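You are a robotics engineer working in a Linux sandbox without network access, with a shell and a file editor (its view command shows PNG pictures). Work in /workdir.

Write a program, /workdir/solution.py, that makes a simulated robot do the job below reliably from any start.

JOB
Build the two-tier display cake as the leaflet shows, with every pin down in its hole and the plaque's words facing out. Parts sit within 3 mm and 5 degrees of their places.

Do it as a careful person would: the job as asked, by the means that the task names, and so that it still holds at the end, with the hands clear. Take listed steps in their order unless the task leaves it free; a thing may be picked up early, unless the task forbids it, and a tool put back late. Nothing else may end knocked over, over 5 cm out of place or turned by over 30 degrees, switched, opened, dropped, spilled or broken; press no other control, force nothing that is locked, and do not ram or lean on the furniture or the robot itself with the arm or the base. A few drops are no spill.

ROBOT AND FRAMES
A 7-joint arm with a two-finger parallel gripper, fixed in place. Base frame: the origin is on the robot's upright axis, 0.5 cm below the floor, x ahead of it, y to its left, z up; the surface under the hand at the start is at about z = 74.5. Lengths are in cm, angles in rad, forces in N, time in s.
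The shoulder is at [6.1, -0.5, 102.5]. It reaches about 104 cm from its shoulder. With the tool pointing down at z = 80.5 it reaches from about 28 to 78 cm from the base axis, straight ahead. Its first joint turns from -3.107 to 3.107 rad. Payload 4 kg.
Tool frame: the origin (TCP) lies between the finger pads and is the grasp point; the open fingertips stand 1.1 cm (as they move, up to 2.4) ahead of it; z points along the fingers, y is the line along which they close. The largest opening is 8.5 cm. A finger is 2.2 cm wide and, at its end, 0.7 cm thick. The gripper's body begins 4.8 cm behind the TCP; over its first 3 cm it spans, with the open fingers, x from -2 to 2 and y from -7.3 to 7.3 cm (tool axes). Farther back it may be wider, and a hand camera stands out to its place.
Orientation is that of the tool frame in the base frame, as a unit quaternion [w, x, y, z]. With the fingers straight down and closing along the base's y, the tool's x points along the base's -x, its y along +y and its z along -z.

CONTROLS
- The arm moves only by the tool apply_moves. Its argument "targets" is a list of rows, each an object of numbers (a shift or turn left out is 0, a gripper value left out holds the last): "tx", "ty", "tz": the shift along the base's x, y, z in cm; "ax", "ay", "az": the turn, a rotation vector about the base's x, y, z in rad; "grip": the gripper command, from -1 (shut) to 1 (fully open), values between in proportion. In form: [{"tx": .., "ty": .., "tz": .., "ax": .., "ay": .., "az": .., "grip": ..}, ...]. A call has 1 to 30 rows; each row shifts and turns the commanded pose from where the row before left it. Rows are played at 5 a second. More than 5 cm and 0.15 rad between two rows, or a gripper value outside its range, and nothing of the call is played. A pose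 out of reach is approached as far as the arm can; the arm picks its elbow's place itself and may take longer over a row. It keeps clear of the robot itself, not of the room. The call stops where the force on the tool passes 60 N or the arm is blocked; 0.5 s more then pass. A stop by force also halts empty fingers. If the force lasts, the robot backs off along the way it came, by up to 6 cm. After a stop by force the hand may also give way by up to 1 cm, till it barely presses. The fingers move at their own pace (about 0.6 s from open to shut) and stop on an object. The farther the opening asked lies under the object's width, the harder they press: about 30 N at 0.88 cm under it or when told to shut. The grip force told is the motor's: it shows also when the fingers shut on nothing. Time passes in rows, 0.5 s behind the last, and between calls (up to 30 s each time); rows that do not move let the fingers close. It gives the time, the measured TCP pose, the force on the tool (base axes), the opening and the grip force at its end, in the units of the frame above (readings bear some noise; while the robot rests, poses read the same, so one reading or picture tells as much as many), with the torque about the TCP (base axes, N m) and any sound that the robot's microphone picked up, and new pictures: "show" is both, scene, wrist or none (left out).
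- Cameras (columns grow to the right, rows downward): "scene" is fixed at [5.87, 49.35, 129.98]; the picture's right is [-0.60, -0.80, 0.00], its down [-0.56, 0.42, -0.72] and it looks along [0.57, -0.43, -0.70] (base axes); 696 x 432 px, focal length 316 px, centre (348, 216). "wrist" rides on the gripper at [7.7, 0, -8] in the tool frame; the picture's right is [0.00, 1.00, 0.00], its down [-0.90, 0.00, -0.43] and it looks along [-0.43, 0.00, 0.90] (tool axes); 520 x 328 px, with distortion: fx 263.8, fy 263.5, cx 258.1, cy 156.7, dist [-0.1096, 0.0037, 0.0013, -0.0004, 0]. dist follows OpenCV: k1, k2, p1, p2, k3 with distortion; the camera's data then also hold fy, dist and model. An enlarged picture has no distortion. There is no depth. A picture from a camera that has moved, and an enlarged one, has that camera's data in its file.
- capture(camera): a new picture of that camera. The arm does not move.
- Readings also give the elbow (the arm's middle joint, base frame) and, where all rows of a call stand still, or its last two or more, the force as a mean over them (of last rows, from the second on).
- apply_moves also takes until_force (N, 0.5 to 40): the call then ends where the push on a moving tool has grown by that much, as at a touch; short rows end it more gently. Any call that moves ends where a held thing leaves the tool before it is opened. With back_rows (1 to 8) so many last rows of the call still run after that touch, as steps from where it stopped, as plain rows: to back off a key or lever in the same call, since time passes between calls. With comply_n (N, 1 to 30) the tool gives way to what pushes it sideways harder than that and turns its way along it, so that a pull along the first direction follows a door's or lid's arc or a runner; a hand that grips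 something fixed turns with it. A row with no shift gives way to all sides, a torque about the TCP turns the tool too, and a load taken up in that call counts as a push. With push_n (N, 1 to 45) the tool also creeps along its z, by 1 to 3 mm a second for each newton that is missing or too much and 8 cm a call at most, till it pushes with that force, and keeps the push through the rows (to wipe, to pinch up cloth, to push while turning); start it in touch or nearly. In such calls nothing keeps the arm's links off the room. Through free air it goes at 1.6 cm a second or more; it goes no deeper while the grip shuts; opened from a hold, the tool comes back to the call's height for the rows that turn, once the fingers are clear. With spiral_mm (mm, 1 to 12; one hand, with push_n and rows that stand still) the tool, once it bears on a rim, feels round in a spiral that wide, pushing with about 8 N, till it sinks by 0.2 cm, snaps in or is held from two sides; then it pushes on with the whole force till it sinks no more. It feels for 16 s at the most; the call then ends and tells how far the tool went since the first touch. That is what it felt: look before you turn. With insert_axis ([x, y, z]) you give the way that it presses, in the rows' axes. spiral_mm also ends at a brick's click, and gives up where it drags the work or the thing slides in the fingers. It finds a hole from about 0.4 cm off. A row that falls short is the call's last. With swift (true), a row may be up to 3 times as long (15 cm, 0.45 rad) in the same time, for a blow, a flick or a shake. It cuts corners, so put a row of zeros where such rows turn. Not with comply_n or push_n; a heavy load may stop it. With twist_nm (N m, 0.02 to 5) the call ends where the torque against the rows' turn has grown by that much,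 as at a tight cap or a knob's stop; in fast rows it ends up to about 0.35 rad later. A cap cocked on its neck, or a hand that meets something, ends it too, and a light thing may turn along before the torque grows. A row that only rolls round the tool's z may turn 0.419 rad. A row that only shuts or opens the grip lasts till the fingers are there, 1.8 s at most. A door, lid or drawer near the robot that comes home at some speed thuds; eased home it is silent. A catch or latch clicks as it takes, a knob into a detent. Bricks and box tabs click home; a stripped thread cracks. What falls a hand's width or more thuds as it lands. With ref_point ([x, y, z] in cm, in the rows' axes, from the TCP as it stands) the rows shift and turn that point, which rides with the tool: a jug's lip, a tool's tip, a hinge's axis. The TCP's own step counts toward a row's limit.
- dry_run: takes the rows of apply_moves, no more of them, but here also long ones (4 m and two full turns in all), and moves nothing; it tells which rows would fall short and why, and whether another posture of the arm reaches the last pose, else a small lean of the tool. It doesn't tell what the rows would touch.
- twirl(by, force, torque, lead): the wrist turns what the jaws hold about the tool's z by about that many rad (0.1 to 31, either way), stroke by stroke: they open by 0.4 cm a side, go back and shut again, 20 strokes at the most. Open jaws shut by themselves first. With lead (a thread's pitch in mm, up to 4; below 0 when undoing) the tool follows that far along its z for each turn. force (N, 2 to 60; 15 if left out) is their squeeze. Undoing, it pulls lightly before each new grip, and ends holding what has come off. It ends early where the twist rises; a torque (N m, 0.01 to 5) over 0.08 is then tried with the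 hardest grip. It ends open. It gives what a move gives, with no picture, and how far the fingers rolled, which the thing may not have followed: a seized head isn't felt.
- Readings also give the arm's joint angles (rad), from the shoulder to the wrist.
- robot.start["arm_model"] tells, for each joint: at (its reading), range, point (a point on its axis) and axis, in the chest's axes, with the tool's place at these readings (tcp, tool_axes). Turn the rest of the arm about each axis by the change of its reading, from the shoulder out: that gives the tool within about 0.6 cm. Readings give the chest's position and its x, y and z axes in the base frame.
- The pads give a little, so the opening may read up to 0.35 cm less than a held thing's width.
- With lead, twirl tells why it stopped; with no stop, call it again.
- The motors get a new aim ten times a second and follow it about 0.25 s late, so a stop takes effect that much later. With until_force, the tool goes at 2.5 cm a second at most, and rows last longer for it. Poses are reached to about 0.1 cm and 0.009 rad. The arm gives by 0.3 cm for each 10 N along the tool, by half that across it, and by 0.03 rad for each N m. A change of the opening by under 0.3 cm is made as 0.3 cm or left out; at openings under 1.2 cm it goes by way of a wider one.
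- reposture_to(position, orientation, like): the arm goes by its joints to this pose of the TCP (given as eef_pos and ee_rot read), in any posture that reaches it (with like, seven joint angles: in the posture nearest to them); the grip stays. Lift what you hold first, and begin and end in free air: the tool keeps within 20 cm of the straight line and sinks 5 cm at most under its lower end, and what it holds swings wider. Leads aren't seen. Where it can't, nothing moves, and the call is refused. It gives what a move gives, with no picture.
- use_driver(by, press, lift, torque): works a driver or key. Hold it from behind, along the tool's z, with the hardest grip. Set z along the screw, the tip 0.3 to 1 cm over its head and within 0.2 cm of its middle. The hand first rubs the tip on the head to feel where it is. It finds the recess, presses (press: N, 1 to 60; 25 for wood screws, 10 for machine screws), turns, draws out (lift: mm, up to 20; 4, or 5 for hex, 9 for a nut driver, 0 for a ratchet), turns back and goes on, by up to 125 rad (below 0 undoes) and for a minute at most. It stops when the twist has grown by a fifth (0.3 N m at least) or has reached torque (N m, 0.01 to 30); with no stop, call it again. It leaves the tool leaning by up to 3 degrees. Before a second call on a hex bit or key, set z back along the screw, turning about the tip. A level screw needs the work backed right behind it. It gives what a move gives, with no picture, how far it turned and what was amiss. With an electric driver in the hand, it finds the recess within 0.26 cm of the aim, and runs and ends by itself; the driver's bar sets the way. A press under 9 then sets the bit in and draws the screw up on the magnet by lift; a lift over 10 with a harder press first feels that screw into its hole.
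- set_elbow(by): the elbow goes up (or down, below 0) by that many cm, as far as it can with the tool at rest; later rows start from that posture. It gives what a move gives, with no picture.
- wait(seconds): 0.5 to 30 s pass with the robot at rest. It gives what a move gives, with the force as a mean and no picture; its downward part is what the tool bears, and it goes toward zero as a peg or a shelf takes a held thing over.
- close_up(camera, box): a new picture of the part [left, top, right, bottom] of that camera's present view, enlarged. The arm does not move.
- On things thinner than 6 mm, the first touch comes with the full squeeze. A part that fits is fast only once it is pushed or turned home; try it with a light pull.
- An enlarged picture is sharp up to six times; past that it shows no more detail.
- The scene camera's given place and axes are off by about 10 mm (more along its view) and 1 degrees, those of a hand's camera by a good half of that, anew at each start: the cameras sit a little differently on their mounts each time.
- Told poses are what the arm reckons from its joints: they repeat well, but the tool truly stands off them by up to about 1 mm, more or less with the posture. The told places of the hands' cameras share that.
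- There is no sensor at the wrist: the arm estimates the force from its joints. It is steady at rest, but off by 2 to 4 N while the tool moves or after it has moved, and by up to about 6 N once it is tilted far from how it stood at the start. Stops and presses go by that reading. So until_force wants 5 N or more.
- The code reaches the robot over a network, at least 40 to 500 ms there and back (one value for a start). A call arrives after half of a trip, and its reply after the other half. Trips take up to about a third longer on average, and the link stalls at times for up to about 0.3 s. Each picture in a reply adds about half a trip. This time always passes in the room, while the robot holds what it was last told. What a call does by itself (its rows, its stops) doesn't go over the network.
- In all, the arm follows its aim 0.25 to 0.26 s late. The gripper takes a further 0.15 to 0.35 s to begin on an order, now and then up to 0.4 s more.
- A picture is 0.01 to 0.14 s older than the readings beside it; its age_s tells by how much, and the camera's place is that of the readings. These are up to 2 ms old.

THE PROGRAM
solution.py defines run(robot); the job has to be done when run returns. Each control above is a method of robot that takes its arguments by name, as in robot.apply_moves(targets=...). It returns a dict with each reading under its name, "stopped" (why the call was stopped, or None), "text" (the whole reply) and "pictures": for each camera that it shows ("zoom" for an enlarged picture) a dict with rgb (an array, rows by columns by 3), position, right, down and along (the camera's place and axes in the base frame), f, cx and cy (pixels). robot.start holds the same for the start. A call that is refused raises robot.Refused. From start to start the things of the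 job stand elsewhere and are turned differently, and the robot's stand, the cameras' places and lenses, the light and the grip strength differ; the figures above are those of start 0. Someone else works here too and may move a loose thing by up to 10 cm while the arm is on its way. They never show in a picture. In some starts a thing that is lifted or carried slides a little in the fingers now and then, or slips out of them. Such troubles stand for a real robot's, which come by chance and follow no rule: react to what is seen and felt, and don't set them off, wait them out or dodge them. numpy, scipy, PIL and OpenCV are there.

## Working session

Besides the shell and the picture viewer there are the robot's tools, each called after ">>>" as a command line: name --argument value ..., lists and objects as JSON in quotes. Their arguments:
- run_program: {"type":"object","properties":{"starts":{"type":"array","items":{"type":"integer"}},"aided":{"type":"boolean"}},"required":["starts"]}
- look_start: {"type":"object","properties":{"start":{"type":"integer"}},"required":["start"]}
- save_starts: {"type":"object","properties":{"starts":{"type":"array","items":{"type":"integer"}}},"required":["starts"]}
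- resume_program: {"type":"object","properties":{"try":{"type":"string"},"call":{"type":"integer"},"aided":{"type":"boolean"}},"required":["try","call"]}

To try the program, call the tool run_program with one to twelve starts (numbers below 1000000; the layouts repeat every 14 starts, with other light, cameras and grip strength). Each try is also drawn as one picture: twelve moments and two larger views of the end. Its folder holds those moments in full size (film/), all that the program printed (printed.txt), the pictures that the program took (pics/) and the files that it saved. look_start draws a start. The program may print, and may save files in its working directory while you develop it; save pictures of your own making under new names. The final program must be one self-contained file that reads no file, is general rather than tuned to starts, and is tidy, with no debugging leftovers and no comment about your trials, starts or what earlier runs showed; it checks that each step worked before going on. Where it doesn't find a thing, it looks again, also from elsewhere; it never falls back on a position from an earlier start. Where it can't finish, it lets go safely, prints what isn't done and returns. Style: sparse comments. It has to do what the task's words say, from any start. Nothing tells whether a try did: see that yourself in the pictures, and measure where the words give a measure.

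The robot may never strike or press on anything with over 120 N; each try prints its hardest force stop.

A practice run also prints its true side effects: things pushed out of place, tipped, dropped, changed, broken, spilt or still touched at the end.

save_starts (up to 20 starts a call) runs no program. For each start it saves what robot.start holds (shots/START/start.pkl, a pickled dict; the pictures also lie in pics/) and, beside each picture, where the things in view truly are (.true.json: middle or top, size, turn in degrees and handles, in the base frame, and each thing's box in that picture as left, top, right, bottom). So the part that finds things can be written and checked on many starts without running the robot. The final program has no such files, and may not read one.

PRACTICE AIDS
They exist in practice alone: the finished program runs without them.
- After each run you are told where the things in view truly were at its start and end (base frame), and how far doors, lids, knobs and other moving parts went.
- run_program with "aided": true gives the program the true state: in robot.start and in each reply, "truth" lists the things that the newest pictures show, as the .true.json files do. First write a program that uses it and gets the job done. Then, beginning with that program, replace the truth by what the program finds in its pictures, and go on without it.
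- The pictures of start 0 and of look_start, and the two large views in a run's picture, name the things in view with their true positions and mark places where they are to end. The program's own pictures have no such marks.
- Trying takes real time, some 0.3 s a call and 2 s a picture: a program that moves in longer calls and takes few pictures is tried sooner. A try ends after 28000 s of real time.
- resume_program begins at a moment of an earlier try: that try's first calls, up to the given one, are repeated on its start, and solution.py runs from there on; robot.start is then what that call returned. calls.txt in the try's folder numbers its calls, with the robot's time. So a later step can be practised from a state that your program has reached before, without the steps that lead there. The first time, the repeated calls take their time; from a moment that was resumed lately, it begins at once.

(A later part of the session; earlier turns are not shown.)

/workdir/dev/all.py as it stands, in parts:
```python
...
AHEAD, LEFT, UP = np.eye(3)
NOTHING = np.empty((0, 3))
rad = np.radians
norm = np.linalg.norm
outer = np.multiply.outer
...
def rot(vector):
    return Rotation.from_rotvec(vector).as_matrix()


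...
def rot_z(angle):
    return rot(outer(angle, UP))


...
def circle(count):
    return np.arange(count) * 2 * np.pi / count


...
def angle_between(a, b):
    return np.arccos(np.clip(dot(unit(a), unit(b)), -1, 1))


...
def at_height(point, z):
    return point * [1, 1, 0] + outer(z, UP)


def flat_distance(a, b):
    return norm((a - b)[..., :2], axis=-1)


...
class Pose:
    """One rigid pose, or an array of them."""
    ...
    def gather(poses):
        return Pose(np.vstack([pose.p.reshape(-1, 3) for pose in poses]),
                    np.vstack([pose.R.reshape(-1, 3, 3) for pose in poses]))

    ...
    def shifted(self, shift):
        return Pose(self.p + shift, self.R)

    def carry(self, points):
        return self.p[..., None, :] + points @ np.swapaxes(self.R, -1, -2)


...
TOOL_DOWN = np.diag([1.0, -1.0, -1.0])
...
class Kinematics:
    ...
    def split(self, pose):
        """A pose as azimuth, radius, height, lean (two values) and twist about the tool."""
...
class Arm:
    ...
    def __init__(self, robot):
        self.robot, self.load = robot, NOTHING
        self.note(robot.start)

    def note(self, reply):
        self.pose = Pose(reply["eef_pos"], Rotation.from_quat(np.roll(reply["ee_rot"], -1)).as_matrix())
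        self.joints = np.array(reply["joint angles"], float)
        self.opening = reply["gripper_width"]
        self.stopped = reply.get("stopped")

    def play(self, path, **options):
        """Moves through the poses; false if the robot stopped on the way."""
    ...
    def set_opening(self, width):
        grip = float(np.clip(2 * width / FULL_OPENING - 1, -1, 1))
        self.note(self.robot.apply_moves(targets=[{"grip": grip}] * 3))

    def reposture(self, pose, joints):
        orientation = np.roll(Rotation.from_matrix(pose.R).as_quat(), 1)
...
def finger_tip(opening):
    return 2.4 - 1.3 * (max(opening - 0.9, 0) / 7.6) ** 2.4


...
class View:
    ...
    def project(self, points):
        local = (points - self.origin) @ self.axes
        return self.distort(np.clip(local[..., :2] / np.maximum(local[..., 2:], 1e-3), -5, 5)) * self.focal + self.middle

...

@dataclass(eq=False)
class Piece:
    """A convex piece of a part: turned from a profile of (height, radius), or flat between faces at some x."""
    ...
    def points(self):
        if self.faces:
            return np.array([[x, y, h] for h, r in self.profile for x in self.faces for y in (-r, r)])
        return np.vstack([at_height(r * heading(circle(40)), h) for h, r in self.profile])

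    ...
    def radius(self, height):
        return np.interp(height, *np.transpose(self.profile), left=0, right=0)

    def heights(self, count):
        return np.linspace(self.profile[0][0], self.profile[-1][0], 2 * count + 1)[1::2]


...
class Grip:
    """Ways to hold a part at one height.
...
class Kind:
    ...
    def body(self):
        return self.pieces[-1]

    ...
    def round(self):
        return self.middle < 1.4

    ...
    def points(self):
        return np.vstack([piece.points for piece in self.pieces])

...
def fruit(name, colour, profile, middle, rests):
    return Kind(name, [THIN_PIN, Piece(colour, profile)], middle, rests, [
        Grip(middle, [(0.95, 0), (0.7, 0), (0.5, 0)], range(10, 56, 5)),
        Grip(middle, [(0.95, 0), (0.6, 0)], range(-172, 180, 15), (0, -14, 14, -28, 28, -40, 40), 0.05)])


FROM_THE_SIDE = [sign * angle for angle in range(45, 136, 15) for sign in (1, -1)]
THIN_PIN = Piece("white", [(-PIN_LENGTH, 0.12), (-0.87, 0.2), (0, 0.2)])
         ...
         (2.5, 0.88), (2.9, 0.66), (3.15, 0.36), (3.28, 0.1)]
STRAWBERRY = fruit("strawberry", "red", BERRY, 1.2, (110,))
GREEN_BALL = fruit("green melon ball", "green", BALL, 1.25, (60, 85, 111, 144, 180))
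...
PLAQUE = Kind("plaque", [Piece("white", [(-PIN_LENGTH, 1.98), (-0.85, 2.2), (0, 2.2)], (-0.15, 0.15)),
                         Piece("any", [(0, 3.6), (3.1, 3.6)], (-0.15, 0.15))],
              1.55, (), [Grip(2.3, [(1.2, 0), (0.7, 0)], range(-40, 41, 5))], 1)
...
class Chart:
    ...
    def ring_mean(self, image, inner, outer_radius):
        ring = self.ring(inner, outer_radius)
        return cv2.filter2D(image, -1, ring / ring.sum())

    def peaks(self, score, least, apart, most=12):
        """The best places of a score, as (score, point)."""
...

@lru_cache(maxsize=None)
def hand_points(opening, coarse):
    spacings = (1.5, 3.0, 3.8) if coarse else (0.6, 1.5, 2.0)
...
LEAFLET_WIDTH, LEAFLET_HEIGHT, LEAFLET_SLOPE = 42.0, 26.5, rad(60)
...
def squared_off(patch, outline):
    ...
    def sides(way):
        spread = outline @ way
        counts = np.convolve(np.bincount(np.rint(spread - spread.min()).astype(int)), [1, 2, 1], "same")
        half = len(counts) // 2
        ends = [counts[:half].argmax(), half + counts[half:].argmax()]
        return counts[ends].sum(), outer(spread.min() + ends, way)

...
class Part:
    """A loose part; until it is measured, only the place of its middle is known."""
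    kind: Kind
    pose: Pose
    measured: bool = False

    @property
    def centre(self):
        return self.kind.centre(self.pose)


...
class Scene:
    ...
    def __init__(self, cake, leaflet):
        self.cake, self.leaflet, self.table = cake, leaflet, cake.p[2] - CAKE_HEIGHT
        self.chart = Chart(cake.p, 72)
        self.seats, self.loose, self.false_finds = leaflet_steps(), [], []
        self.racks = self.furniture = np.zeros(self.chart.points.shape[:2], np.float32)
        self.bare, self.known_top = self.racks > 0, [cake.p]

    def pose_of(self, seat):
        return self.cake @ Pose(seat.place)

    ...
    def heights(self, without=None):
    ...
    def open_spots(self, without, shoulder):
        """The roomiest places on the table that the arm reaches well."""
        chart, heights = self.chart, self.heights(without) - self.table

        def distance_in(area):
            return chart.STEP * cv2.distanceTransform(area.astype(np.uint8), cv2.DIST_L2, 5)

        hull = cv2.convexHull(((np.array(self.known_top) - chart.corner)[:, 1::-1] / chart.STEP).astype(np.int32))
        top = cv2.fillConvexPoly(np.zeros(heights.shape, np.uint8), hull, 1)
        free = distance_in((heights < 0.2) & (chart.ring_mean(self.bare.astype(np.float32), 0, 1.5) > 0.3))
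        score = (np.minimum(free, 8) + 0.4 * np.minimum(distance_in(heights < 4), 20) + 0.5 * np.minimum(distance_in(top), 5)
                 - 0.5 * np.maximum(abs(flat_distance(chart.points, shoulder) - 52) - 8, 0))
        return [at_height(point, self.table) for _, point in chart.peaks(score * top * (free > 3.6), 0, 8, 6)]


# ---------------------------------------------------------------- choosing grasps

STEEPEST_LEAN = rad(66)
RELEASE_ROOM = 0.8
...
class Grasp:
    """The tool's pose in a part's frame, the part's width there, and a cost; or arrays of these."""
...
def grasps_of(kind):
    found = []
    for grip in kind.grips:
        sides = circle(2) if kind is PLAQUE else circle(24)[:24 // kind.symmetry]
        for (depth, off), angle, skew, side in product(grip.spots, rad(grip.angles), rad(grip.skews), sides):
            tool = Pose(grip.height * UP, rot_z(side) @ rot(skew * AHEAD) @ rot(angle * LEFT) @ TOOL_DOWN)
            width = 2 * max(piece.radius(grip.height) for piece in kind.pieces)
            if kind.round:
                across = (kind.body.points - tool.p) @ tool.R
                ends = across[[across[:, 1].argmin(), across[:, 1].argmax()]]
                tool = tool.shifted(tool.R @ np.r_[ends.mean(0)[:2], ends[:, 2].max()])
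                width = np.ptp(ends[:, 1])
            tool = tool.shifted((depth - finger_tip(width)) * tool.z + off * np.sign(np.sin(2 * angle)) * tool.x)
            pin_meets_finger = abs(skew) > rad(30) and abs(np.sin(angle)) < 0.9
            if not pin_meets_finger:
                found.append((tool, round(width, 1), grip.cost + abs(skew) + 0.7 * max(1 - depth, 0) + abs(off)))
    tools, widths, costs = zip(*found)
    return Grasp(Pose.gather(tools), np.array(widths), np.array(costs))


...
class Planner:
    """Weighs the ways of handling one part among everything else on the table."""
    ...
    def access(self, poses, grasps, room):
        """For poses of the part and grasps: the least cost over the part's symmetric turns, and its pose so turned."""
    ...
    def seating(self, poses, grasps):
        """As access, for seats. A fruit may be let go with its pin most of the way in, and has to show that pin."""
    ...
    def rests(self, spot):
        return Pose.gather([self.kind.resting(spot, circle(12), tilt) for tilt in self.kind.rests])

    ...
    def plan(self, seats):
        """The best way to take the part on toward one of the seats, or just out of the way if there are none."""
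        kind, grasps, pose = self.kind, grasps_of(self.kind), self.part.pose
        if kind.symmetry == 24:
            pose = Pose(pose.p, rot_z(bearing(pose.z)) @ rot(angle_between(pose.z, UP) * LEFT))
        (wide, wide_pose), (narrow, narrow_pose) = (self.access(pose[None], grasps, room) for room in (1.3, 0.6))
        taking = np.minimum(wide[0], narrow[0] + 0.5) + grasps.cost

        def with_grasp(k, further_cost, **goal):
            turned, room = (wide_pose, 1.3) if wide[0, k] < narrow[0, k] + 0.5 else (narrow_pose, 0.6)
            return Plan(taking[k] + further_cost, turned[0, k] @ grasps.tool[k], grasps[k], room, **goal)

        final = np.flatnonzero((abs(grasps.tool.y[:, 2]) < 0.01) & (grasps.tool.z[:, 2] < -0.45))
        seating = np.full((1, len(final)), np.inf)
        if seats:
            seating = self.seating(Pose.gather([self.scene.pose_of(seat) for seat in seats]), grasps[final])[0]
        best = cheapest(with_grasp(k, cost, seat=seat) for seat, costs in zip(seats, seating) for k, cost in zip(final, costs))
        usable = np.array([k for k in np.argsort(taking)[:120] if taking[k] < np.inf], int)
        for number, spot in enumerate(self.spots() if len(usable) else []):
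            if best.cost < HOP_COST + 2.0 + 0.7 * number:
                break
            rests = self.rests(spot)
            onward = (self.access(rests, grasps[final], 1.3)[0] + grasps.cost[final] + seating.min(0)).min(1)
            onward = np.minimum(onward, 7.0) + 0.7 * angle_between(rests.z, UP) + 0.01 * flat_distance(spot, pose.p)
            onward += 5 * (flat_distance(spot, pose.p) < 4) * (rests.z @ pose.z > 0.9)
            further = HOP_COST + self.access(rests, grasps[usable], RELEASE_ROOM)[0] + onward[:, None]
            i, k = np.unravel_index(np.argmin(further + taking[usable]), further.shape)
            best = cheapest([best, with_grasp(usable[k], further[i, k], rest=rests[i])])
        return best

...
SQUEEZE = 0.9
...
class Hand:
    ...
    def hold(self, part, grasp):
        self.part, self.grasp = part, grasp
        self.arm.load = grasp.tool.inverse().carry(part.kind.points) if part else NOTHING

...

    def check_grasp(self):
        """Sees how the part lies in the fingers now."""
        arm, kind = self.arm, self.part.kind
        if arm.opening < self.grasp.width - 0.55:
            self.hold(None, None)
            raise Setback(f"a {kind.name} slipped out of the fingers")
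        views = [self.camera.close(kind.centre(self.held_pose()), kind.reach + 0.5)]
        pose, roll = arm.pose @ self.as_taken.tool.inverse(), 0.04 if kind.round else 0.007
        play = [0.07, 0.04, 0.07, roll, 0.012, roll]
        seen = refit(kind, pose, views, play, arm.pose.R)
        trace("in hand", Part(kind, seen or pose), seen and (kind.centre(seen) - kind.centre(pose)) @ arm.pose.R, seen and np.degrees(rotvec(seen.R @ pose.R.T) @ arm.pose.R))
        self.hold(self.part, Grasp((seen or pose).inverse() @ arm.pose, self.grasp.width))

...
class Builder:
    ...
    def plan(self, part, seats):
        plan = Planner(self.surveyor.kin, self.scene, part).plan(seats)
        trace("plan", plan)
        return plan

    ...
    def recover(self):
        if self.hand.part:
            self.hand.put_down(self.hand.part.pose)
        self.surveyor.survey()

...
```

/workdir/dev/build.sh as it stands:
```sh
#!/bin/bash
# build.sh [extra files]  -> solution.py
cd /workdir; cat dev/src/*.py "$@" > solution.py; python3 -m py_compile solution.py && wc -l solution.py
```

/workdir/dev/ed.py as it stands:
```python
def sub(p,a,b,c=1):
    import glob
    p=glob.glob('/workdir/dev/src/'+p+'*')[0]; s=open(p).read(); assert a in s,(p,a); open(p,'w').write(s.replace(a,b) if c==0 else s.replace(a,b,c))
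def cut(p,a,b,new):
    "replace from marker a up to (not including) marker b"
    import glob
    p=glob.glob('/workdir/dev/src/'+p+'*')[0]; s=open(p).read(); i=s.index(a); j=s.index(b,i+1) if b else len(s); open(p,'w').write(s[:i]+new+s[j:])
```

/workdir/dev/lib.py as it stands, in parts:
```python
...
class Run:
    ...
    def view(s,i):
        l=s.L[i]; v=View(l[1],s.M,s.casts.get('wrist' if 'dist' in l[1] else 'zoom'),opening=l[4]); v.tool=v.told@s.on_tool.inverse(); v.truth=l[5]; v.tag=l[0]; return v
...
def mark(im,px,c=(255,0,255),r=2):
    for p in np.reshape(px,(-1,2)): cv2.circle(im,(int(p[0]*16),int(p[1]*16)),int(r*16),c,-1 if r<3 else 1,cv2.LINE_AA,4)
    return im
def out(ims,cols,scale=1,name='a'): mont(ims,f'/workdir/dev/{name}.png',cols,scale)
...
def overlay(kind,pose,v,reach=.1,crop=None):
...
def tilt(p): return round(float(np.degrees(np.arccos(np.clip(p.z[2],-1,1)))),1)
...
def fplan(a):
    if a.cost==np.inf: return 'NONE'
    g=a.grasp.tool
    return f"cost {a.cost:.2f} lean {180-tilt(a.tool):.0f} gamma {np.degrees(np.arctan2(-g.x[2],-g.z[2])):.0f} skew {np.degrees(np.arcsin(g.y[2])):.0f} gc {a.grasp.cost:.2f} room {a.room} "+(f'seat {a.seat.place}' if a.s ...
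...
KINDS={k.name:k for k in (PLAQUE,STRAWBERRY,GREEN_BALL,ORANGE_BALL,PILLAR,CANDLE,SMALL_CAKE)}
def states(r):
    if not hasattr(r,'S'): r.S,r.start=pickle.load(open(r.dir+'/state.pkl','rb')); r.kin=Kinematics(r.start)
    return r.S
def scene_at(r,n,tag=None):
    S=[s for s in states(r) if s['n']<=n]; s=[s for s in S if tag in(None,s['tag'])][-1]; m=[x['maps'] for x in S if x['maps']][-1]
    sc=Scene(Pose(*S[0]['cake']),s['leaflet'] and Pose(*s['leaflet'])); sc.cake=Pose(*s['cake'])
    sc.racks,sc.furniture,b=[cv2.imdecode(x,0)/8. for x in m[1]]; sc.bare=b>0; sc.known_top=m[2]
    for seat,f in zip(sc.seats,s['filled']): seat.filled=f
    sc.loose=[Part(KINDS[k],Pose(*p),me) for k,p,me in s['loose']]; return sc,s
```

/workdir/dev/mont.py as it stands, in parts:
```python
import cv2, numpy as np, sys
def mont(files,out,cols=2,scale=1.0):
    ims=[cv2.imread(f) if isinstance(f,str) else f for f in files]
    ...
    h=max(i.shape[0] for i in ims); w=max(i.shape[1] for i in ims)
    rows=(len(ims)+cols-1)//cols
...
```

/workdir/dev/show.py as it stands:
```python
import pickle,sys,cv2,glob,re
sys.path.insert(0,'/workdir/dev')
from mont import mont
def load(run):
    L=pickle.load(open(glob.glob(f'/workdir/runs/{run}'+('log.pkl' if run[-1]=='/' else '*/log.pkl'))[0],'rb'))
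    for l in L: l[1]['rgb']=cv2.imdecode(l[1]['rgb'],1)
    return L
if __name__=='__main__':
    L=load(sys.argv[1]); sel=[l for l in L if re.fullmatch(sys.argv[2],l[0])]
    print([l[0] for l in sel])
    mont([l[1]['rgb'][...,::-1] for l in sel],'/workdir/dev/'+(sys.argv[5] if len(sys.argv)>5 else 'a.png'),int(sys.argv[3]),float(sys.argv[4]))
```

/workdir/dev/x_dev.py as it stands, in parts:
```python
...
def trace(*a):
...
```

```bash
cd /workdir/dev && python3 - <<'E'
from ed import *
# slips
sub('20_','self.robot, self.load = robot, NOTHING','self.robot, self.load, self.slipped = robot, NOTHING, False')
sub('20_','''        self.stopped = reply.get("stopped")
''','''        self.stopped = reply.get("stopped")
        self.slipped |= "left the tool" in (self.stopped or "")
''')
sub('20_','''        self.note(self.robot.apply_moves(targets=[{"grip": grip}] * 3))
''','''        self.note(self.robot.apply_moves(targets=[{"grip": grip}] * 3))
        self.slipped = False
''')
sub('90_','''    def check_grasp(self):''','''    def has_part(self):
        if self.part and self.arm.slipped:
            self.arm.set_opening(self.grasp.width - SQUEEZE)
        if self.part and self.arm.opening < self.grasp.width - 0.55:
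            self.hold(None, None)
        return self.part is not None

    def check_grasp(self):''')
sub('90_','''        if arm.opening < self.grasp.width - 0.55:
            self.hold(None, None)
            raise''','''        if not self.has_part():
            raise''')
sub('90_','if self.hand.part:','if self.hand.has_part():')
# grips
sub('40_','''        Grip(middle, [(0.95, 0), (0.7, 0), (0.5, 0)], range(10, 56, 5)),
        Grip(middle, [(0.95, 0), (0.6, 0)], range(-172, 180, 15), (0, -14, 14, -28, 28, -40, 40), 0.05)])''',
'''        Grip(middle, [(0.95, 0), (0.7, 0), (0.5, 0), (0.5, 0.25)], range(10, 56, 5)),
        Grip(middle, [(0.95, 0), (0.6, 0)], range(-172, 180, 15), (0, -14, 14, -28, 28, -40, 40), 0.05),
        Grip(middle, [(0.95, 0)], range(-180, 180, 30), (-70, 70, -88, 88), 0.5)])''')
sub('40_','1.2, (110,))','1.2, (87, 110))')
sub('80_','''                across = (kind.body.points - tool.p) @ tool.R
                ends = across[[across[:, 1].argmin(), across[:, 1].argmax()]]
                tool = tool.shifted(tool.R @ np.r_[ends.mean(0)[:2], ends[:, 2].max()])
''','''                end_to_end = abs(skew) > 1
                across = ((kind.points if end_to_end else kind.body.points) - tool.p) @ tool.R
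                ends = across[[across[:, 1].argmin(), across[:, 1].argmax()]]
                tool = tool.shifted(tool.R @ np.r_[ends.mean(0)[:2], 0 if end_to_end else ends[:, 2].max()])
''')
sub('80_','abs(skew) > rad(30) and','rad(30) < abs(skew) < 1 and')
sub('80_','''            onward = (self.access(rests, grasps[final], 1.3)[0] + grasps.cost[final] + seating.min(0)).min(1)
            onward = np.minimum(onward, 7.0) + 0.7 * angle_between(rests.z, UP) + 0.01 * flat_distance(spot, pose.p)
''','''            retaking = self.access(rests.shifted(-0.12 * kind.round * UP), grasps[final], 1.5)[0]
            onward = np.minimum((retaking + grasps.cost[final] + seating.min(0)).min(1), 7.0)
            onward += 0.2 * (np.roll(onward, -12) - onward)  # it may tip over into its next rest
            onward += 0.7 * angle_between(rests.z, UP) + 0.01 * flat_distance(spot, pose.p)
''')
sub('72_','ends = [counts[:half].argmax(), half + counts[half:].argmax()]\n        return counts[ends].sum(), outer(spread.min() + ends, way)',
 'ends = [counts[:half].argmax(), half + counts[half:].argmax()]\n        return counts[ends].sum(), outer(spread.min() + ends + [0.7, -0.7], way)')
cut('76_','        top = cv2.fillConvexPoly(np.zeros(heights.shape, np.uint8), hull, 1)',None,'''        top = cv2.fillConvexPoly(np.zeros(heights.shape, np.uint8), hull, 1)
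        beyond = distance_in(top == 0)
        free = distance_in((heights < 0.2) & (chart.ring_mean(self.bare.astype(np.float32), 0, 1.5) > 0.3))
        score = (np.minimum(free, 10) + 0.4 * np.minimum(distance_in(heights < 4), 20) - 0.25 * beyond
                 - 0.5 * np.maximum(abs(flat_distance(chart.points, shoulder) - 56) - 11, 0))
        safe = (free > 3.6) & (beyond < 14) & ((free > 8) | (distance_in(top) > 1))
        return [at_height(point, self.table) for _, point in chart.peaks(score * safe, 0, 8, 8)]


''')
sub('76_','''        self.bare, self.known_top = self.racks > 0, [cake.p]
''','''        self.bare, self.known_top = self.racks > 0, [cake.p]
        if leaflet is not None:
            self.known_top += list(leaflet.carry(outer([-0.5, 0.5], LEAFLET_WIDTH * LEFT)))
''')
E
cat > t_plan.py <<'E'
from lib import *
for n in sys.argv[1:]:
    n,*calls=n.split(':'); r=Run(n.replace('/','_start')); S=states(r)
    for i,s in enumerate(S):
        if s['tag']=='plan' and (not calls or str(s['n']) in calls[0].split(',')):
            sc,_=scene_at(r,s['n'],'plan'); m=[x for x in S[:i] if x['tag']=='measured'][-1]['part'][0]; k=KINDS[m[0]]
            part=min([p for p in sc.loose if p.kind is k],key=lambda p:norm(p.pose.p-m[1][0])); t=time.time()
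            P=Planner(r.kin,sc,part); pl=P.plan([x for x in sc.seats if x.kind is k and not x.filled])
            print(n,s['n'],k.name[:6],part.centre,tilt(part.pose),fplan(pl),round(time.time()-t,1))
E
cd .. && python3 dev/t_plan.py 016/28 016/30 016/33
```

```text
016/28 48 plaque [ 61.35 -14.39  77.55] 0.1 cost 0.60 lean 0 gamma -0 skew 0 gc 0.00 room 1.3 seat [10.8  0.  -5.6] 0.0
016/28 68 strawb [37.03 24.96 74.87] 103.9 cost 6.58 lean 7 gamma -97 skew -14 gc 0.57 room 1.3 HOP [26.96 65.02 74.99] tilt 87.0 0.5
016/28 85 strawb [33.3  33.01 74.93] 111.1 cost 5.32 lean 29 gamma -82 skew 0 gc 0.33 room 1.3 HOP [26.8  65.62 74.99] tilt 87.0 0.4
016/28 102 strawb [33.81 32.93 74.89] 109.6 cost 5.53 lean 28 gamma -82 skew 0 gc 0.33 room 1.3 HOP [26.8  65.62 74.99] tilt 87.0 0.4
016/28 119 strawb [33.4  33.1  74.91] 110.7 cost 5.34 lean 29 gamma -82 skew 0 gc 0.33 room 1.3 HOP [26.8  65.62 74.99] tilt 87.0 0.4
016/28 136 strawb [33.53 33.02 74.92] 109.5 cost 5.48 lean 28 gamma -82 skew 0 gc 0.33 room 1.3 HOP [26.8  65.62 74.99] tilt 87.0 0.4
016/28 153 strawb [33.52 33.03 74.93] 111.0 cost 5.32 lean 29 gamma -82 skew 0 gc 0.33 room 1.3 HOP [26.8  65.62 74.99] tilt 87.0 0.4
016/28 170 strawb [33.91 32.92 74.93] 110.5 cost 5.50 lean 28 gamma -82 skew 0 gc 0.33 room 1.3 HOP [26.8  65.62 74.99] tilt 87.0 0.5
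016/28 187 strawb [33.31 33.54 74.92] 110.2 cost 5.31 lean 28 gamma -82 skew 0 gc 0.33 room 1.3 HOP [26.8  65.62 74.99] tilt 87.0 0.4
016/28 204 strawb [33.6  33.34 74.92] 110.7 cost 5.51 lean 29 gamma -82 skew 0 gc 0.33 room 1.3 HOP [26.8  65.62 74.99] tilt 87.0 0.4
016/28 221 strawb [33.49 33.06 74.92] 110.3 cost 5.32 lean 28 gamma -82 skew 0 gc 0.33 room 1.3 HOP [26.8  65.62 74.99] tilt 87.0 0.4
016/28 238 strawb [33.96 32.88 74.9 ] 109.5 cost 5.51 lean 28 gamma -82 skew 0 gc 0.33 room 1.3 HOP [26.8  65.62 74.99] tilt 87.0 0.4
016/28 255 strawb [33.46 32.99 74.9 ] 110.5 cost 5.34 lean 28 gamma -82 skew 0 gc 0.33 room 1.3 HOP [26.8  65.62 74.99] tilt 87.0 0.3
016/28 272 strawb [33.45 33.03 74.93] 110.0 cost 5.49 lean 28 gamma -82 skew 0 gc 0.33 room 1.3 HOP [26.8  65.62 74.99] tilt 87.0 0.4
016/28 289 strawb [33.46 32.88 74.92] 110.7 cost 5.33 lean 29 gamma -82 skew 0 gc 0.33 room 1.3 HOP [26.8  65.62 74.99] tilt 87.0 0.3
016/28 306 strawb [33.41 33.1  74.97] 110.1 cost 5.44 lean 28 gamma -82 skew 0 gc 0.33 room 1.3 HOP [26.8  65.62 74.99] tilt 87.0 0.4
016/28 323 strawb [33.45 32.98 74.93] 110.9 cost 5.31 lean 29 gamma -82 skew 0 gc 0.33 room 1.3 HOP [26.8  65.62 74.99] tilt 87.0 0.4
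016/28 340 strawb [33.55 32.94 74.93] 110.4 cost 5.50 lean 28 gamma -82 skew 0 gc 0.33 room 1.3 HOP [26.8  65.62 74.99] tilt 87.0 0.4
016/28 357 strawb [33.47 33.02 74.9 ] 111.1 cost 5.36 lean 29 gamma -82 skew 0 gc 0.33 room 1.3 HOP [26.8  65.62 74.99] tilt 87.0 0.3
016/28 374 strawb [33.49 32.92 74.92] 109.2 cost 5.47 lean 27 gamma -82 skew 0 gc 0.33 room 1.3 HOP [26.8  65.62 74.99] tilt 87.0 0.4
016/28 435 strawb [48.74 35.17 74.95] 110.7 NONE 0.2
016/28 439 strawb [47.91 39.73 75.  ] 112.3 NONE 0.2
016/28 443 green  [57.84 37.86 74.95] 145.0 cost 7.29 lean 18 gamma -127 skew 0 gc 0.33 room 1.3 HOP [ 44.38 -28.9   74.94] tilt 85.0 1.6
016/28 460 strawb [47.93 39.71 74.99] 112.2 NONE 0.2
016/28 464 strawb [48.75 35.15 74.91] 111.3 NONE 0.2
016/28 468 green  [40.98 35.05 74.91] 143.8 cost 6.05 lean 32 gamma -112 skew 0 gc 0.33 room 1.3 HOP [ 44.38 -28.9   74.94] tilt 85.0 1.5
016/28 485 strawb [54.69 55.71 74.98] 111.7 cost 5.22 lean 30 gamma -82 skew 0 gc 0.33 room 1.3 HOP [26.96 64.77 74.99] tilt 87.0 0.4
016/30 51 plaque [61.87 14.2  77.65] 0.2 cost 0.41 lean 5 gamma -5 skew 0 gc 0.00 room 1.3 seat [10.8  0.  -5.6] 0.0
016/30 71 strawb [14.27 47.56 75.04] 110.3 cost 5.10 lean 3 gamma 113 skew 0 gc 0.33 room 1.3 HOP [12.2  58.1  75.05] tilt 87.0 0.4
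016/30 88 strawb [10.91 58.19 75.01] 110.8 cost 1.94 lean 56 gamma 55 skew 0 gc 0.60 room 1.3 seat [7.1 0.  0. ] 0.2
016/30 106 strawb [11.13 57.68 75.  ] 110.9 cost 2.28 lean 56 gamma 55 skew 0 gc 0.60 room 1.3 seat [7.1 0.  0. ] 0.2
016/30 124 strawb [ 4.73 63.12 75.05] 110.7 cost 2.04 lean 56 gamma 55 skew 0 gc 0.35 room 1.3 seat [7.1 0.  0. ] 0.2
016/30 144 strawb [ 7.17 72.19 75.  ] 88.2 cost 5.01 lean 9 gamma -97 skew 0 gc 0.09 room 1.3 HOP [11.7  58.85 75.05] tilt 87.0 0.4
016/30 162 strawb [10.32 59.36 75.  ] 111.4 cost 2.00 lean 56 gamma 55 skew 0 gc 0.60 room 1.3 seat [-3.55 -6.15  0.  ] 0.2
016/30 179 strawb [14.92 52.11 74.97] 113.6 cost 2.33 lean 59 gamma 55 skew 0 gc 0.60 room 1.3 seat [-3.55 -6.15  0.  ] 0.2
016/30 196 strawb [10.36 58.84 75.01] 111.7 cost 1.96 lean 57 gamma 55 skew 0 gc 0.60 room 1.3 seat [-3.55 -6.15  0.  ] 0.2
016/30 213 strawb [14.96 52.1  74.89] 110.0 cost 2.25 lean 55 gamma 55 skew 0 gc 0.60 room 1.3 seat [-3.55 -6.15  0.  ] 0.2
016/30 230 strawb [10.43 58.99 75.02] 111.9 cost 1.81 lean 57 gamma 55 skew 0 gc 0.35 room 1.3 seat [-3.55 -6.15  0.  ] 0.2
016/30 284 strawb [ 4.83 58.53 75.1 ] 111.2 cost 2.46 lean 56 gamma 55 skew 0 gc 0.60 room 1.3 seat [-3.55  6.15  0.  ] 0.2
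016/30 302 strawb [12.15 56.43 74.97] 111.9 cost 1.97 lean 57 gamma 55 skew 0 gc 0.60 room 1.3 seat [-3.55  6.15  0.  ] 0.2
016/30 319 strawb [21.74 41.12 75.02] 111.2 cost 2.45 lean 56 gamma 55 skew 0 gc 0.35 room 1.3 seat [-3.55  6.15  0.  ] 0.2
016/30 348 strawb [19.98 73.19 75.02] 110.1 NONE 0.1
016/30 352 orange [18.05 76.17 75.03] 144.9 cost 9.14 lean 13 gamma 158 skew 0 gc 0.33 room 1.3 HOP [66.5  -0.56 75.56] tilt 111.0 1.3
016/30 370 strawb [19.99 73.24 75.  ] 111.5 NONE 0.1
016/30 409 strawb [19.98 73.2  75.03] 109.9 NONE 0.1
016/30 449 strawb [19.97 73.19 75.03] 110.9 NONE 0.1
016/33 49 plaque [58.29 22.93 77.09] 0.1 cost 0.43 lean 0 gamma -0 skew 0 gc 0.00 room 1.3 seat [10.8  0.  -5.6] 0.0
016/33 80 strawb [34.64 60.76 74.38] 111.6 cost 5.90 lean 0 gamma -112 skew 0 gc 0.33 room 1.3 HOP [69.56 15.27 74.4 ] tilt 87.0 0.5
016/33 98 strawb [50.88 28.97 74.37] 110.5 cost 2.67 lean 56 gamma 55 skew 0 gc 0.60 room 1.3 seat [-3.55  6.15  0.  ] 0.3
016/33 119 strawb [41.37 63.79 74.36] 111.1 cost 6.83 lean 14 gamma -112 skew 0 gc 0.33 room 1.3 HOP [57.16 -7.64 74.4 ] tilt 87.0 0.4
016/33 136 strawb [50.49 28.81 74.34] 110.3 cost 2.59 lean 55 gamma 55 skew 0 gc 0.60 room 1.3 seat [-3.55  6.15  0.  ] 0.2
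016/33 158 strawb [18.89 43.9  74.35] 111.0 cost 5.38 lean 14 gamma -97 skew 0 gc 0.33 room 1.3 HOP [69.56 15.27 74.4 ] tilt 87.0 0.4
016/33 175 strawb [50.88 28.99 74.36] 109.9 cost 2.61 lean 55 gamma 55 skew 0 gc 0.60 room 1.3 seat [-3.55  6.15  0.  ] 0.2
016/33 193 strawb [ 0.44 62.38 74.35] 111.2 cost 3.03 lean 56 gamma 55 skew 0 gc 0.60 room 1.3 seat [-3.55  6.15  0.  ] 0.2
016/33 211 strawb [50.98 29.07 74.38] 110.4 cost 2.47 lean 55 gamma 55 skew 0 gc 0.35 room 1.3 seat [-3.55  6.15  0.  ] 0.2
016/33 300 strawb [50.94 29.02 74.36] 111.1 cost 2.73 lean 56 gamma 55 skew 0 gc 0.60 room 1.3 seat [-3.55  6.15  0.  ] 0.2
016/33 317 strawb [ 4.88 69.38 74.32] 112.2 cost 5.36 lean 14 gamma 98 skew 0 gc 0.33 room 1.3 HOP [ 1.85 63.67 74.4 ] tilt 87.0 0.4
016/33 334 strawb [ 0.55 62.36 74.32] 111.0 cost 2.94 lean 61 gamma 50 skew 0 gc 0.60 room 1.3 seat [-3.55  6.15  0.  ] 0.2
016/33 352 strawb [ 4.87 69.28 74.36] 110.7 cost 2.18 lean 56 gamma 55 skew 0 gc 0.60 room 1.3 seat [-3.55  6.15  0.  ] 0.2
016/33 369 strawb [ 0.63 62.44 74.36] 111.4 cost 3.07 lean 56 gamma 55 skew 0 gc 0.60 room 1.3 seat [-3.55  6.15  0.  ] 0.2
016/33 386 strawb [ 4.88 69.31 74.34] 111.0 cost 2.19 lean 56 gamma 55 skew 0 gc 0.60 room 1.3 seat [-3.55  6.15  0.  ] 0.2
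016/33 403 strawb [ 0.6  62.23 74.34] 111.0 cost 2.93 lean 61 gamma 50 skew 0 gc 0.60 room 1.3 seat [-3.55  6.15  0.  ] 0.2
016/33 425 strawb [19.44 43.77 74.33] 110.9 cost 5.35 lean 13 gamma 98 skew 0 gc 0.33 room 1.3 HOP [69.56 15.27 74.4 ] tilt 87.0 0.4
016/33 442 strawb [ 4.65 68.93 74.34] 111.7 cost 5.34 lean 15 gamma -97 skew 0 gc 0.33 room 1.3 HOP [ 1.85 63.67 74.4 ] tilt 87.0 0.4
016/33 459 strawb [ 0.24 62.69 74.32] 111.2 cost 3.06 lean 56 gamma 55 skew 0 gc 0.60 room 1.3 seat [-3.55  6.15  0.  ] 0.2
016/33 476 strawb [ 4.81 69.29 74.32] 110.4 cost 2.18 lean 55 gamma 55 skew 0 gc 0.60 room 1.3 seat [-3.55  6.15  0.  ] 0.2
016/33 493 strawb [ 0.58 62.32 74.33] 111.1 cost 3.06 lean 56 gamma 55 skew 0 gc 0.60 room 1.3 seat [-3.55  6.15  0.  ] 0.2
016/33 510 strawb [ 4.9 69.4 74.3] 110.6 cost 2.20 lean 56 gamma 55 skew 0 gc 0.60 room 1.3 seat [-3.55  6.15  0.  ] 0.2
016/33 527 strawb [ 0.62 62.36 74.33] 110.9 cost 3.05 lean 56 gamma 55 skew 0 gc 0.60 room 1.3 seat [-3.55  6.15  0.  ] 0.2
016/33 544 strawb [ 4.65 68.86 74.33] 110.7 cost 5.34 lean 14 gamma -97 skew 0 gc 0.33 room 1.3 HOP [ 1.85 63.67 74.4 ] tilt 87.0 0.4
```

```bash
cd /workdir && cat > dev/t_local.py <<'E'
from lib import *
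ims=[]
for a in sys.argv[1:]:
    n,c=a.split(':'); r=Run(n.replace('/','_start')); S=states(r); c=int(c)
    sc,s=scene_at(r,c,'plan'); m=[x for x in S if x['tag']=='measured' and x['n']<=c][-1]['part'][0]; k=KINDS[m[0]]
    part=min([p for p in sc.loose if p.kind is k],key=lambda p:norm(p.pose.p-m[1][0]))
    H=sc.heights(part); edge=(H>cv2.erode(H,np.ones((3,3)))+.3)&(flat_distance(sc.chart.points,part.centre)<7)
    for i in (s['pic']-1,s['pic']):
        v=r.view(i); im=overlay(k,part.pose,v); mark(im,v.project(at_height(sc.chart.points[edge],H[edge])),(255,255,0),1.5); ims.append(im)
out(ims,2,.9)
E
python3 dev/t_local.py 016/28:435 016/30:348
```

```text
(no output)
```

View /workdir/dev/a.png

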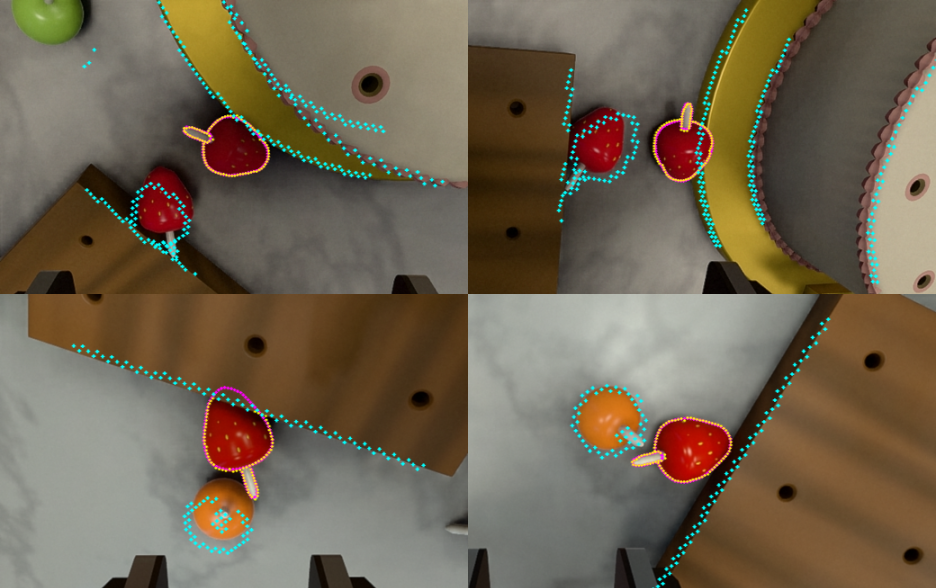

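```bash
cd /workdir/dev && python3 - <<'E'
from ed import *
sub('40_','''        Grip(middle, [(0.95, 0), (0.6, 0)], range(-172, 180, 15), (0, -14, 14, -28, 28, -40, 40), 0.05),
        Grip(middle, [(0.95, 0)], range(-180, 180, 30), (-70, 70, -88, 88), 0.5)])''',
'''        Grip(middle, [(0.6, 0)] + ANYWHERE, range(-172, 180, 15), (0, -14, 14, -28, 28, -40, 40), 0.05),
        Grip(middle, ANYWHERE, range(-180, 180, 30), (-70, 70, -88, 88), 0.5)])''')
sub('40_','FROM_THE_SIDE = ','ANYWHERE = [(0.95, 0), (0.9, 0.5), (0.9, -0.5)]\nFROM_THE_SIDE = ')
cut('80_','@lru_cache(maxsize=None)\ndef grasps_of','@dataclass\nclass Plan','''def grasp_at(kind, grip, spot, angle, skew, side):
    """One grasp of a part, or None if the pads would miss the part or meet its pin."""
    depth, off = spot
    tool = Pose(grip.height * UP, rot_z(side) @ rot(skew * AHEAD) @ rot(angle * LEFT) @ TOOL_DOWN)
    width = 2 * max(piece.radius(grip.height) for piece in kind.pieces)
    if kind.round:
        end_to_end = abs(skew) > 1
        across = ((kind.points if end_to_end else kind.body.points) - tool.p) @ tool.R
        ends = across[[across[:, 1].argmin(), across[:, 1].argmax()]]
        tool = tool.shifted(tool.R @ np.r_[ends.mean(0)[:2], 0 if end_to_end else ends[:, 2].max()])
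        width = np.ptp(ends[:, 1])
        if np.ptp(ends[:, 0]) / 2 + abs(off) > 0.85 or (rad(30) < abs(skew) < 1 and abs(np.sin(angle)) < 0.9):
            return None
    tool = tool.shifted((depth - finger_tip(width)) * tool.z + off * np.copysign(1, np.sin(2 * angle)) * tool.x)
    return tool, round(width, 1), grip.cost + abs(skew) + 0.7 * max(1 - depth, 0) + abs(off)


@lru_cache(maxsize=None)
def grasps_of(kind):
    sides = circle(2) if kind is PLAQUE else circle(24)[:24 // kind.symmetry]
    found = [grasp_at(kind, grip, *choice) for grip in kind.grips
             for choice in product(grip.spots, rad(grip.angles), rad(grip.skews), sides)]
    tools, widths, costs = zip(*filter(None, found))
    return Grasp(Pose.gather(tools), np.array(widths), np.array(costs))


''')
sub('90_','''        plan = Planner(self.surveyor.kin, self.scene, part).plan(seats)
        trace("plan", plan)
''','''        for spare in (1.0, 0.6):
            plan = Planner(self.surveyor.kin, self.scene, part, spare).plan(seats)
            if plan.cost < np.inf:
                break
        trace("plan", plan, spare)
''')
E
cd .. && python3 dev/t_plan.py 016/28:435,439,443 016/30:348,352 && dev/build.sh dev/x_dev.py
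```

```text
016/28 435 strawb [48.74 35.17 74.95] 110.7 cost 8.48 lean 1 gamma -180 skew -70 gc 2.29 room 1.3 HOP [26.89 64.77 75.44] tilt 110.0 0.8
016/28 439 strawb [47.91 39.73 75.  ] 112.3 NONE 0.3
016/28 443 green  [57.84 37.86 74.95] 145.0 cost 7.29 lean 18 gamma -127 skew 0 gc 0.33 room 1.3 HOP [ 44.38 -28.9   74.94] tilt 85.0 2.5
016/30 348 strawb [19.98 73.19 75.02] 110.1 NONE 0.1
016/30 352 orange [18.05 76.17 75.03] 144.9 cost 8.90 lean 27 gamma -172 skew 0 gc 0.62 room 1.3 HOP [66.5  -0.56 75.56] tilt 111.0 1.9
1946 solution.py
```

>>> run_program --starts '[28,30,33,35]' --aided true

```text
start 28: the program ran to its end; ended at 1585 s after 732 calls; force stops 0; side effects: none; picture: runs/017_start28/film.png
truly, at the start (base frame, cm): large display cake middle [52.3, 22.5, 77.6], turned -81.0 degrees; wax strawberry middle [48.2, 36.3, 75.0], turned 117.0 degrees; green melon ball middle [33.0, 44.6, 75.3], turned -68.0 degrees; orange melon ball middle [33.9, 56.9, 74.9], turned -174.0 degrees; wax strawberry middle [54.6, 56.0, 75.0], turned 171.0 degrees; green melon ball middle [67.1, 45.4, 75.3], turned -117.0 degrees; orange melon ball middle [60.1, 46.1, 74.7], turned 134.0 degrees; wax strawberry middle [36.9, 24.9, 75.1], turned 91.0 degrees; green melon ball middle [48.4, 39.4, 75.5], turned -111.0 degrees; orange melon ball middle [26.6, 41.1, 74.7], turned 93.0 degrees; cake pillar middle [54.4, -26.7, 76.8], turned -32.0 degrees; cake pillar middle [55.3, -7.2, 76.8], turned -52.0 degrees; cake pillar middle [37.6, 16.7, 76.8], turned -59.0 degrees; small display cake middle [66.4, 1.1, 78.6], turned -143.0 degrees; birthday candle middle [41.1, -17.7, 78.2], turned 98.0 degrees; birthday candle middle [43.2,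 1.2, 78.2], turned 98.0 degrees
truly, at the end (base frame, cm): large display cake middle [52.3, 22.5, 77.6], turned -81.0 degrees; wax strawberry middle [45.2, 21.5, 82.4], turned -32.0 degrees; green melon ball middle [50.0, 29.2, 82.0], turned 78.0 degrees; orange melon ball middle [52.1, 15.5, 82.0], turned 94.0 degrees; wax strawberry middle [54.8, 29.2, 82.4], turned -65.0 degrees; green melon ball middle [59.2, 21.1, 82.0], turned 5.0 degrees; orange melon ball middle [46.2, 26.3, 82.0], turned 144.0 degrees; wax strawberry middle [56.7, 17.0, 82.4], turned -170.0 degrees; green melon ball middle [47.6, 17.2, 82.0], turned 138.0 degrees; orange melon ball middle [58.5, 26.0, 82.0], turned -123.0 degrees; cake pillar middle [50.0, 25.4, 83.2], turned -68.0 degrees; small display cake middle [52.2, 22.6, 90.3], turned 159.0 degrees; birthday candle middle [55.7, 21.2, 93.6], turned 36.0 degrees; birthday candle middle [51.7, 26.2, 93.6], turned 1.0 degrees; birthday candle middle [52.8, 18.9, 93.6], turned -15.0 degrees; birthday candle middle [55.1, 24.8, 93.6], turned -97.0 degrees
[326 p104 t686] SETBACK a green melon ball does not go into its seat
[732 p237 t1585] END 20 real 1089 cpu 56

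start 30: the program ran to its end; ended at 1347 s after 598 calls; force stops 0; side effects: none; picture: runs/017_start30/film.png
truly, at the start (base frame, cm): large display cake middle [42.7, 46.9, 77.6], turned -71.0 degrees; wax strawberry middle [14.2, 47.8, 75.0], turned 175.0 degrees; green melon ball middle [21.1, 54.6, 76.5], turned -10.0 degrees; orange melon ball middle [10.2, 68.4, 74.8], turned 8.0 degrees; wax strawberry middle [7.2, 72.0, 75.0], turned 126.0 degrees; green melon ball middle [32.1, 75.4, 74.8], turned -124.0 degrees; orange melon ball middle [18.1, 75.9, 75.5], turned 123.0 degrees; wax strawberry middle [19.7, 73.3, 75.0], turned -132.0 degrees; green melon ball middle [26.9, 50.2, 74.8], turned 10.0 degrees; orange melon ball middle [37.1, 28.1, 74.8], turned -139.0 degrees; cake pillar middle [39.1, 7.4, 76.9], turned 86.0 degrees; cake pillar middle [72.6, 17.0, 76.9], turned 50.0 degrees; cake pillar middle [33.2, 17.6, 76.9], turned 24.0 degrees; small display cake middle [59.0, 28.1, 78.7], turned -71.0 degrees; birthday candle middle [48.7, 4.7, 78.2], turned 111.0 degrees; birthday candle middle [46.4, 23.5, 78.2], turned 111.0 degrees
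truly, at the end (base frame, cm): large display cake middle [42.7, 46.9, 77.6], turned -71.0 degrees; wax strawberry middle [48.1, 42.3, 82.4], turned 35.0 degrees; green melon ball middle [39.9, 52.9, 82.5], turned 60.0 degrees; orange melon ball middle [43.9, 39.9, 82.1], turned -135.0 degrees; wax strawberry middle [36.0, 44.5, 82.4], turned 86.0 degrees; green melon ball middle [49.8, 46.8, 82.1], turned -131.0 degrees; orange melon ball middle [36.0, 49.4, 82.1], turned -92.0 degrees; wax strawberry middle [44.0, 53.8, 82.4], turned 1.0 degrees; green melon ball middle [39.1, 40.7, 82.1], turned 165.0 degrees; orange melon ball middle [48.2, 51.4, 82.1], turned 70.0 degrees; cake pillar middle [46.1, 48.1, 83.2], turned -118.0 degrees; cake pillar middle [40.0, 49.2, 83.2], turned 118.0 degrees; cake pillar middle [42.1, 43.4, 83.2], turned -176.0 degrees; small display cake middle [42.8, 46.9, 90.3], turned 49.0 degrees; birthday candle middle [45.6, 3.4, 78.2], turned 101.0 degrees; birthday candle middle [46.2, 22.3, 78.2], turned 102.0 degrees
[318 p104 t734] SETBACK a orange melon ball slipped out of the fingers
[509 p172 t1150] SETBACK the arm stopped on its way (None)
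[554 p192 t1253] SETBACK a candle is not where it was seen
[598 p212 t1346] SETBACK a candle is not where it was seen
[598 p212 t1346] END 14 real 872 cpu 57

start 33: the program ran to its end; ended at 1459 s after 692 calls; force stops 0; side effects: none; picture: runs/017_start33/film.png
truly, at the start (base frame, cm): large display cake middle [40.8, 43.6, 77.0], turned -55.0 degrees; wax strawberry middle [34.7, 60.7, 74.5], turned -145.0 degrees; green melon ball middle [12.6, 50.8, 74.9], turned -95.0 degrees; orange melon ball middle [4.5, 54.9, 74.9], turned -138.0 degrees; wax strawberry middle [27.6, 73.4, 74.4], turned -150.0 degrees; green melon ball middle [-4.5, 70.1, 74.2], turned 142.0 degrees; orange melon ball middle [10.4, 78.3, 74.2], turned 66.0 degrees; wax strawberry middle [41.2, 63.9, 74.5], turned -176.0 degrees; green melon ball middle [28.6, 38.1, 74.9], turned -10.0 degrees; orange melon ball middle [16.3, 35.4, 74.2], turned 158.0 degrees; cake pillar middle [37.9, 11.2, 76.3], turned 27.0 degrees; cake pillar middle [64.4, -1.3, 76.3], turned -16.0 degrees; cake pillar middle [30.4, 24.2, 76.3], turned -16.0 degrees; small display cake middle [65.1, 34.1, 78.1], turned 49.0 degrees; birthday candle middle [51.5, 4.5, 77.6], turned 125.0 degrees; birthday candle middle [44.7, 22.2, 77.6], turned 125.0 degrees
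truly, at the end (base frame, cm): large display cake middle [40.8, 43.6, 77.0], turned -55.0 degrees; wax strawberry middle [35.0, 39.5, 81.8], turned 94.0 degrees; green melon ball middle [39.0, 36.7, 81.5], turned -131.0 degrees; orange melon ball middle [44.9, 49.4, 81.5], turned 112.0 degrees; wax strawberry middle [40.1, 50.6, 81.8], turned -63.0 degrees; green melon ball middle [47.6, 45.4, 81.5], turned 126.0 degrees; orange melon ball middle [43.8, 37.1, 81.5], turned 154.0 degrees; wax strawberry middle [47.3, 40.6, 81.8], turned 71.0 degrees; green melon ball middle [35.8, 48.6, 81.5], turned 48.0 degrees; orange melon ball middle [33.7, 44.2, 81.5], turned -116.0 degrees; small display cake middle [40.9, 43.6, 89.7], turned 65.0 degrees; birthday candle middle [39.3, 40.3, 93.0], turned -168.0 degrees; birthday candle middle [38.8, 46.6, 93.1], turned 20.0 degrees; birthday candle middle [43.0, 40.6, 93.1], turned 36.0 degrees; birthday candle middle [44.6, 43.9, 93.1], turned -126.0 degrees; birthday candle middle [42.5, 47.0, 93.1], turned 137.0 degrees
[320 p105 t682] SETBACK a green melon ball does not go into its seat
[692 p231 t1458] END 20 real 1038 cpu 59

start 35: the program ran to its end; ended at 391 s after 205 calls; force stops 0; side effects: none; picture: runs/017_start35/film.png
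truly, at the start (base frame, cm): large display cake middle [47.2, 55.4, 77.7], turned -131.0 degrees; wax strawberry middle [22.4, 52.9, 75.2], turned -141.0 degrees; green melon ball middle [9.0, 58.4, 75.8], turned 17.0 degrees; orange melon ball middle [36.3, 45.3, 74.9], turned -35.0 degrees; wax strawberry middle [40.8, 39.5, 75.1], turned -139.0 degrees; green melon ball middle [24.5, 81.6, 75.6], turned -130.0 degrees; orange melon ball middle [19.6, 49.6, 74.9], turned -126.0 degrees; wax strawberry middle [13.4, 83.0, 75.1], turned -98.0 degrees; green melon ball middle [13.4, 72.7, 74.8], turned 105.0 degrees; orange melon ball middle [30.9, 78.9, 74.8], turned 167.0 degrees; cake pillar middle [64.4, 9.8, 77.0], turned -94.0 degrees; cake pillar middle [38.8, 29.0, 77.0], turned -80.0 degrees; cake pillar middle [71.9, 16.9, 77.0], turned 120.0 degrees; small display cake middle [67.5, 41.2, 78.8], turned -9.0 degrees; birthday candle middle [61.1, 18.6, 78.3], turned 140.0 degrees; birthday candle middle [49.9, 34.0, 78.3], turned 140.0 degrees
truly, at the end (base frame, cm): large display cake middle [47.2, 55.4, 77.7], turned -131.0 degrees; wax strawberry middle [22.4, 52.9, 75.2], turned -141.0 degrees; green melon ball middle [9.0, 58.4, 75.8], turned 17.0 degrees; orange melon ball middle [36.3, 45.3, 74.9], turned -35.0 degrees; wax strawberry middle [40.8, 39.5, 75.1], turned -139.0 degrees; green melon ball middle [24.5, 81.6, 75.6], turned -130.0 degrees; orange melon ball middle [19.6, 49.6, 74.9], turned -126.0 degrees; wax strawberry middle [13.4, 83.0, 75.1], turned -98.0 degrees; green melon ball middle [13.4, 72.7, 74.8], turned 105.0 degrees; orange melon ball middle [30.9, 78.9, 74.8], turned 167.0 degrees; cake pillar middle [64.4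, 9.8, 77.0], turned -94.0 degrees; cake pillar middle [38.8, 29.0, 77.0], turned -80.0 degrees; cake pillar middle [27.0, 43.9, 77.0], turned 110.0 degrees; small display cake middle [67.5, 41.2, 78.8], turned -9.0 degrees; birthday candle middle [61.1, 18.6, 78.3], turned 139.0 degrees; birthday candle middle [49.9, 34.0, 78.3], turned 140.0 degrees
[84 p34 t163] SETBACK the fingers did not get down to a candle
[137 p56 t262] SETBACK the fingers did not get down to a candle
[205 p82 t390] SETBACK a plaque cannot be gripped where it lies
[205 p82 t390] END 0 real 245 cpu 47
```

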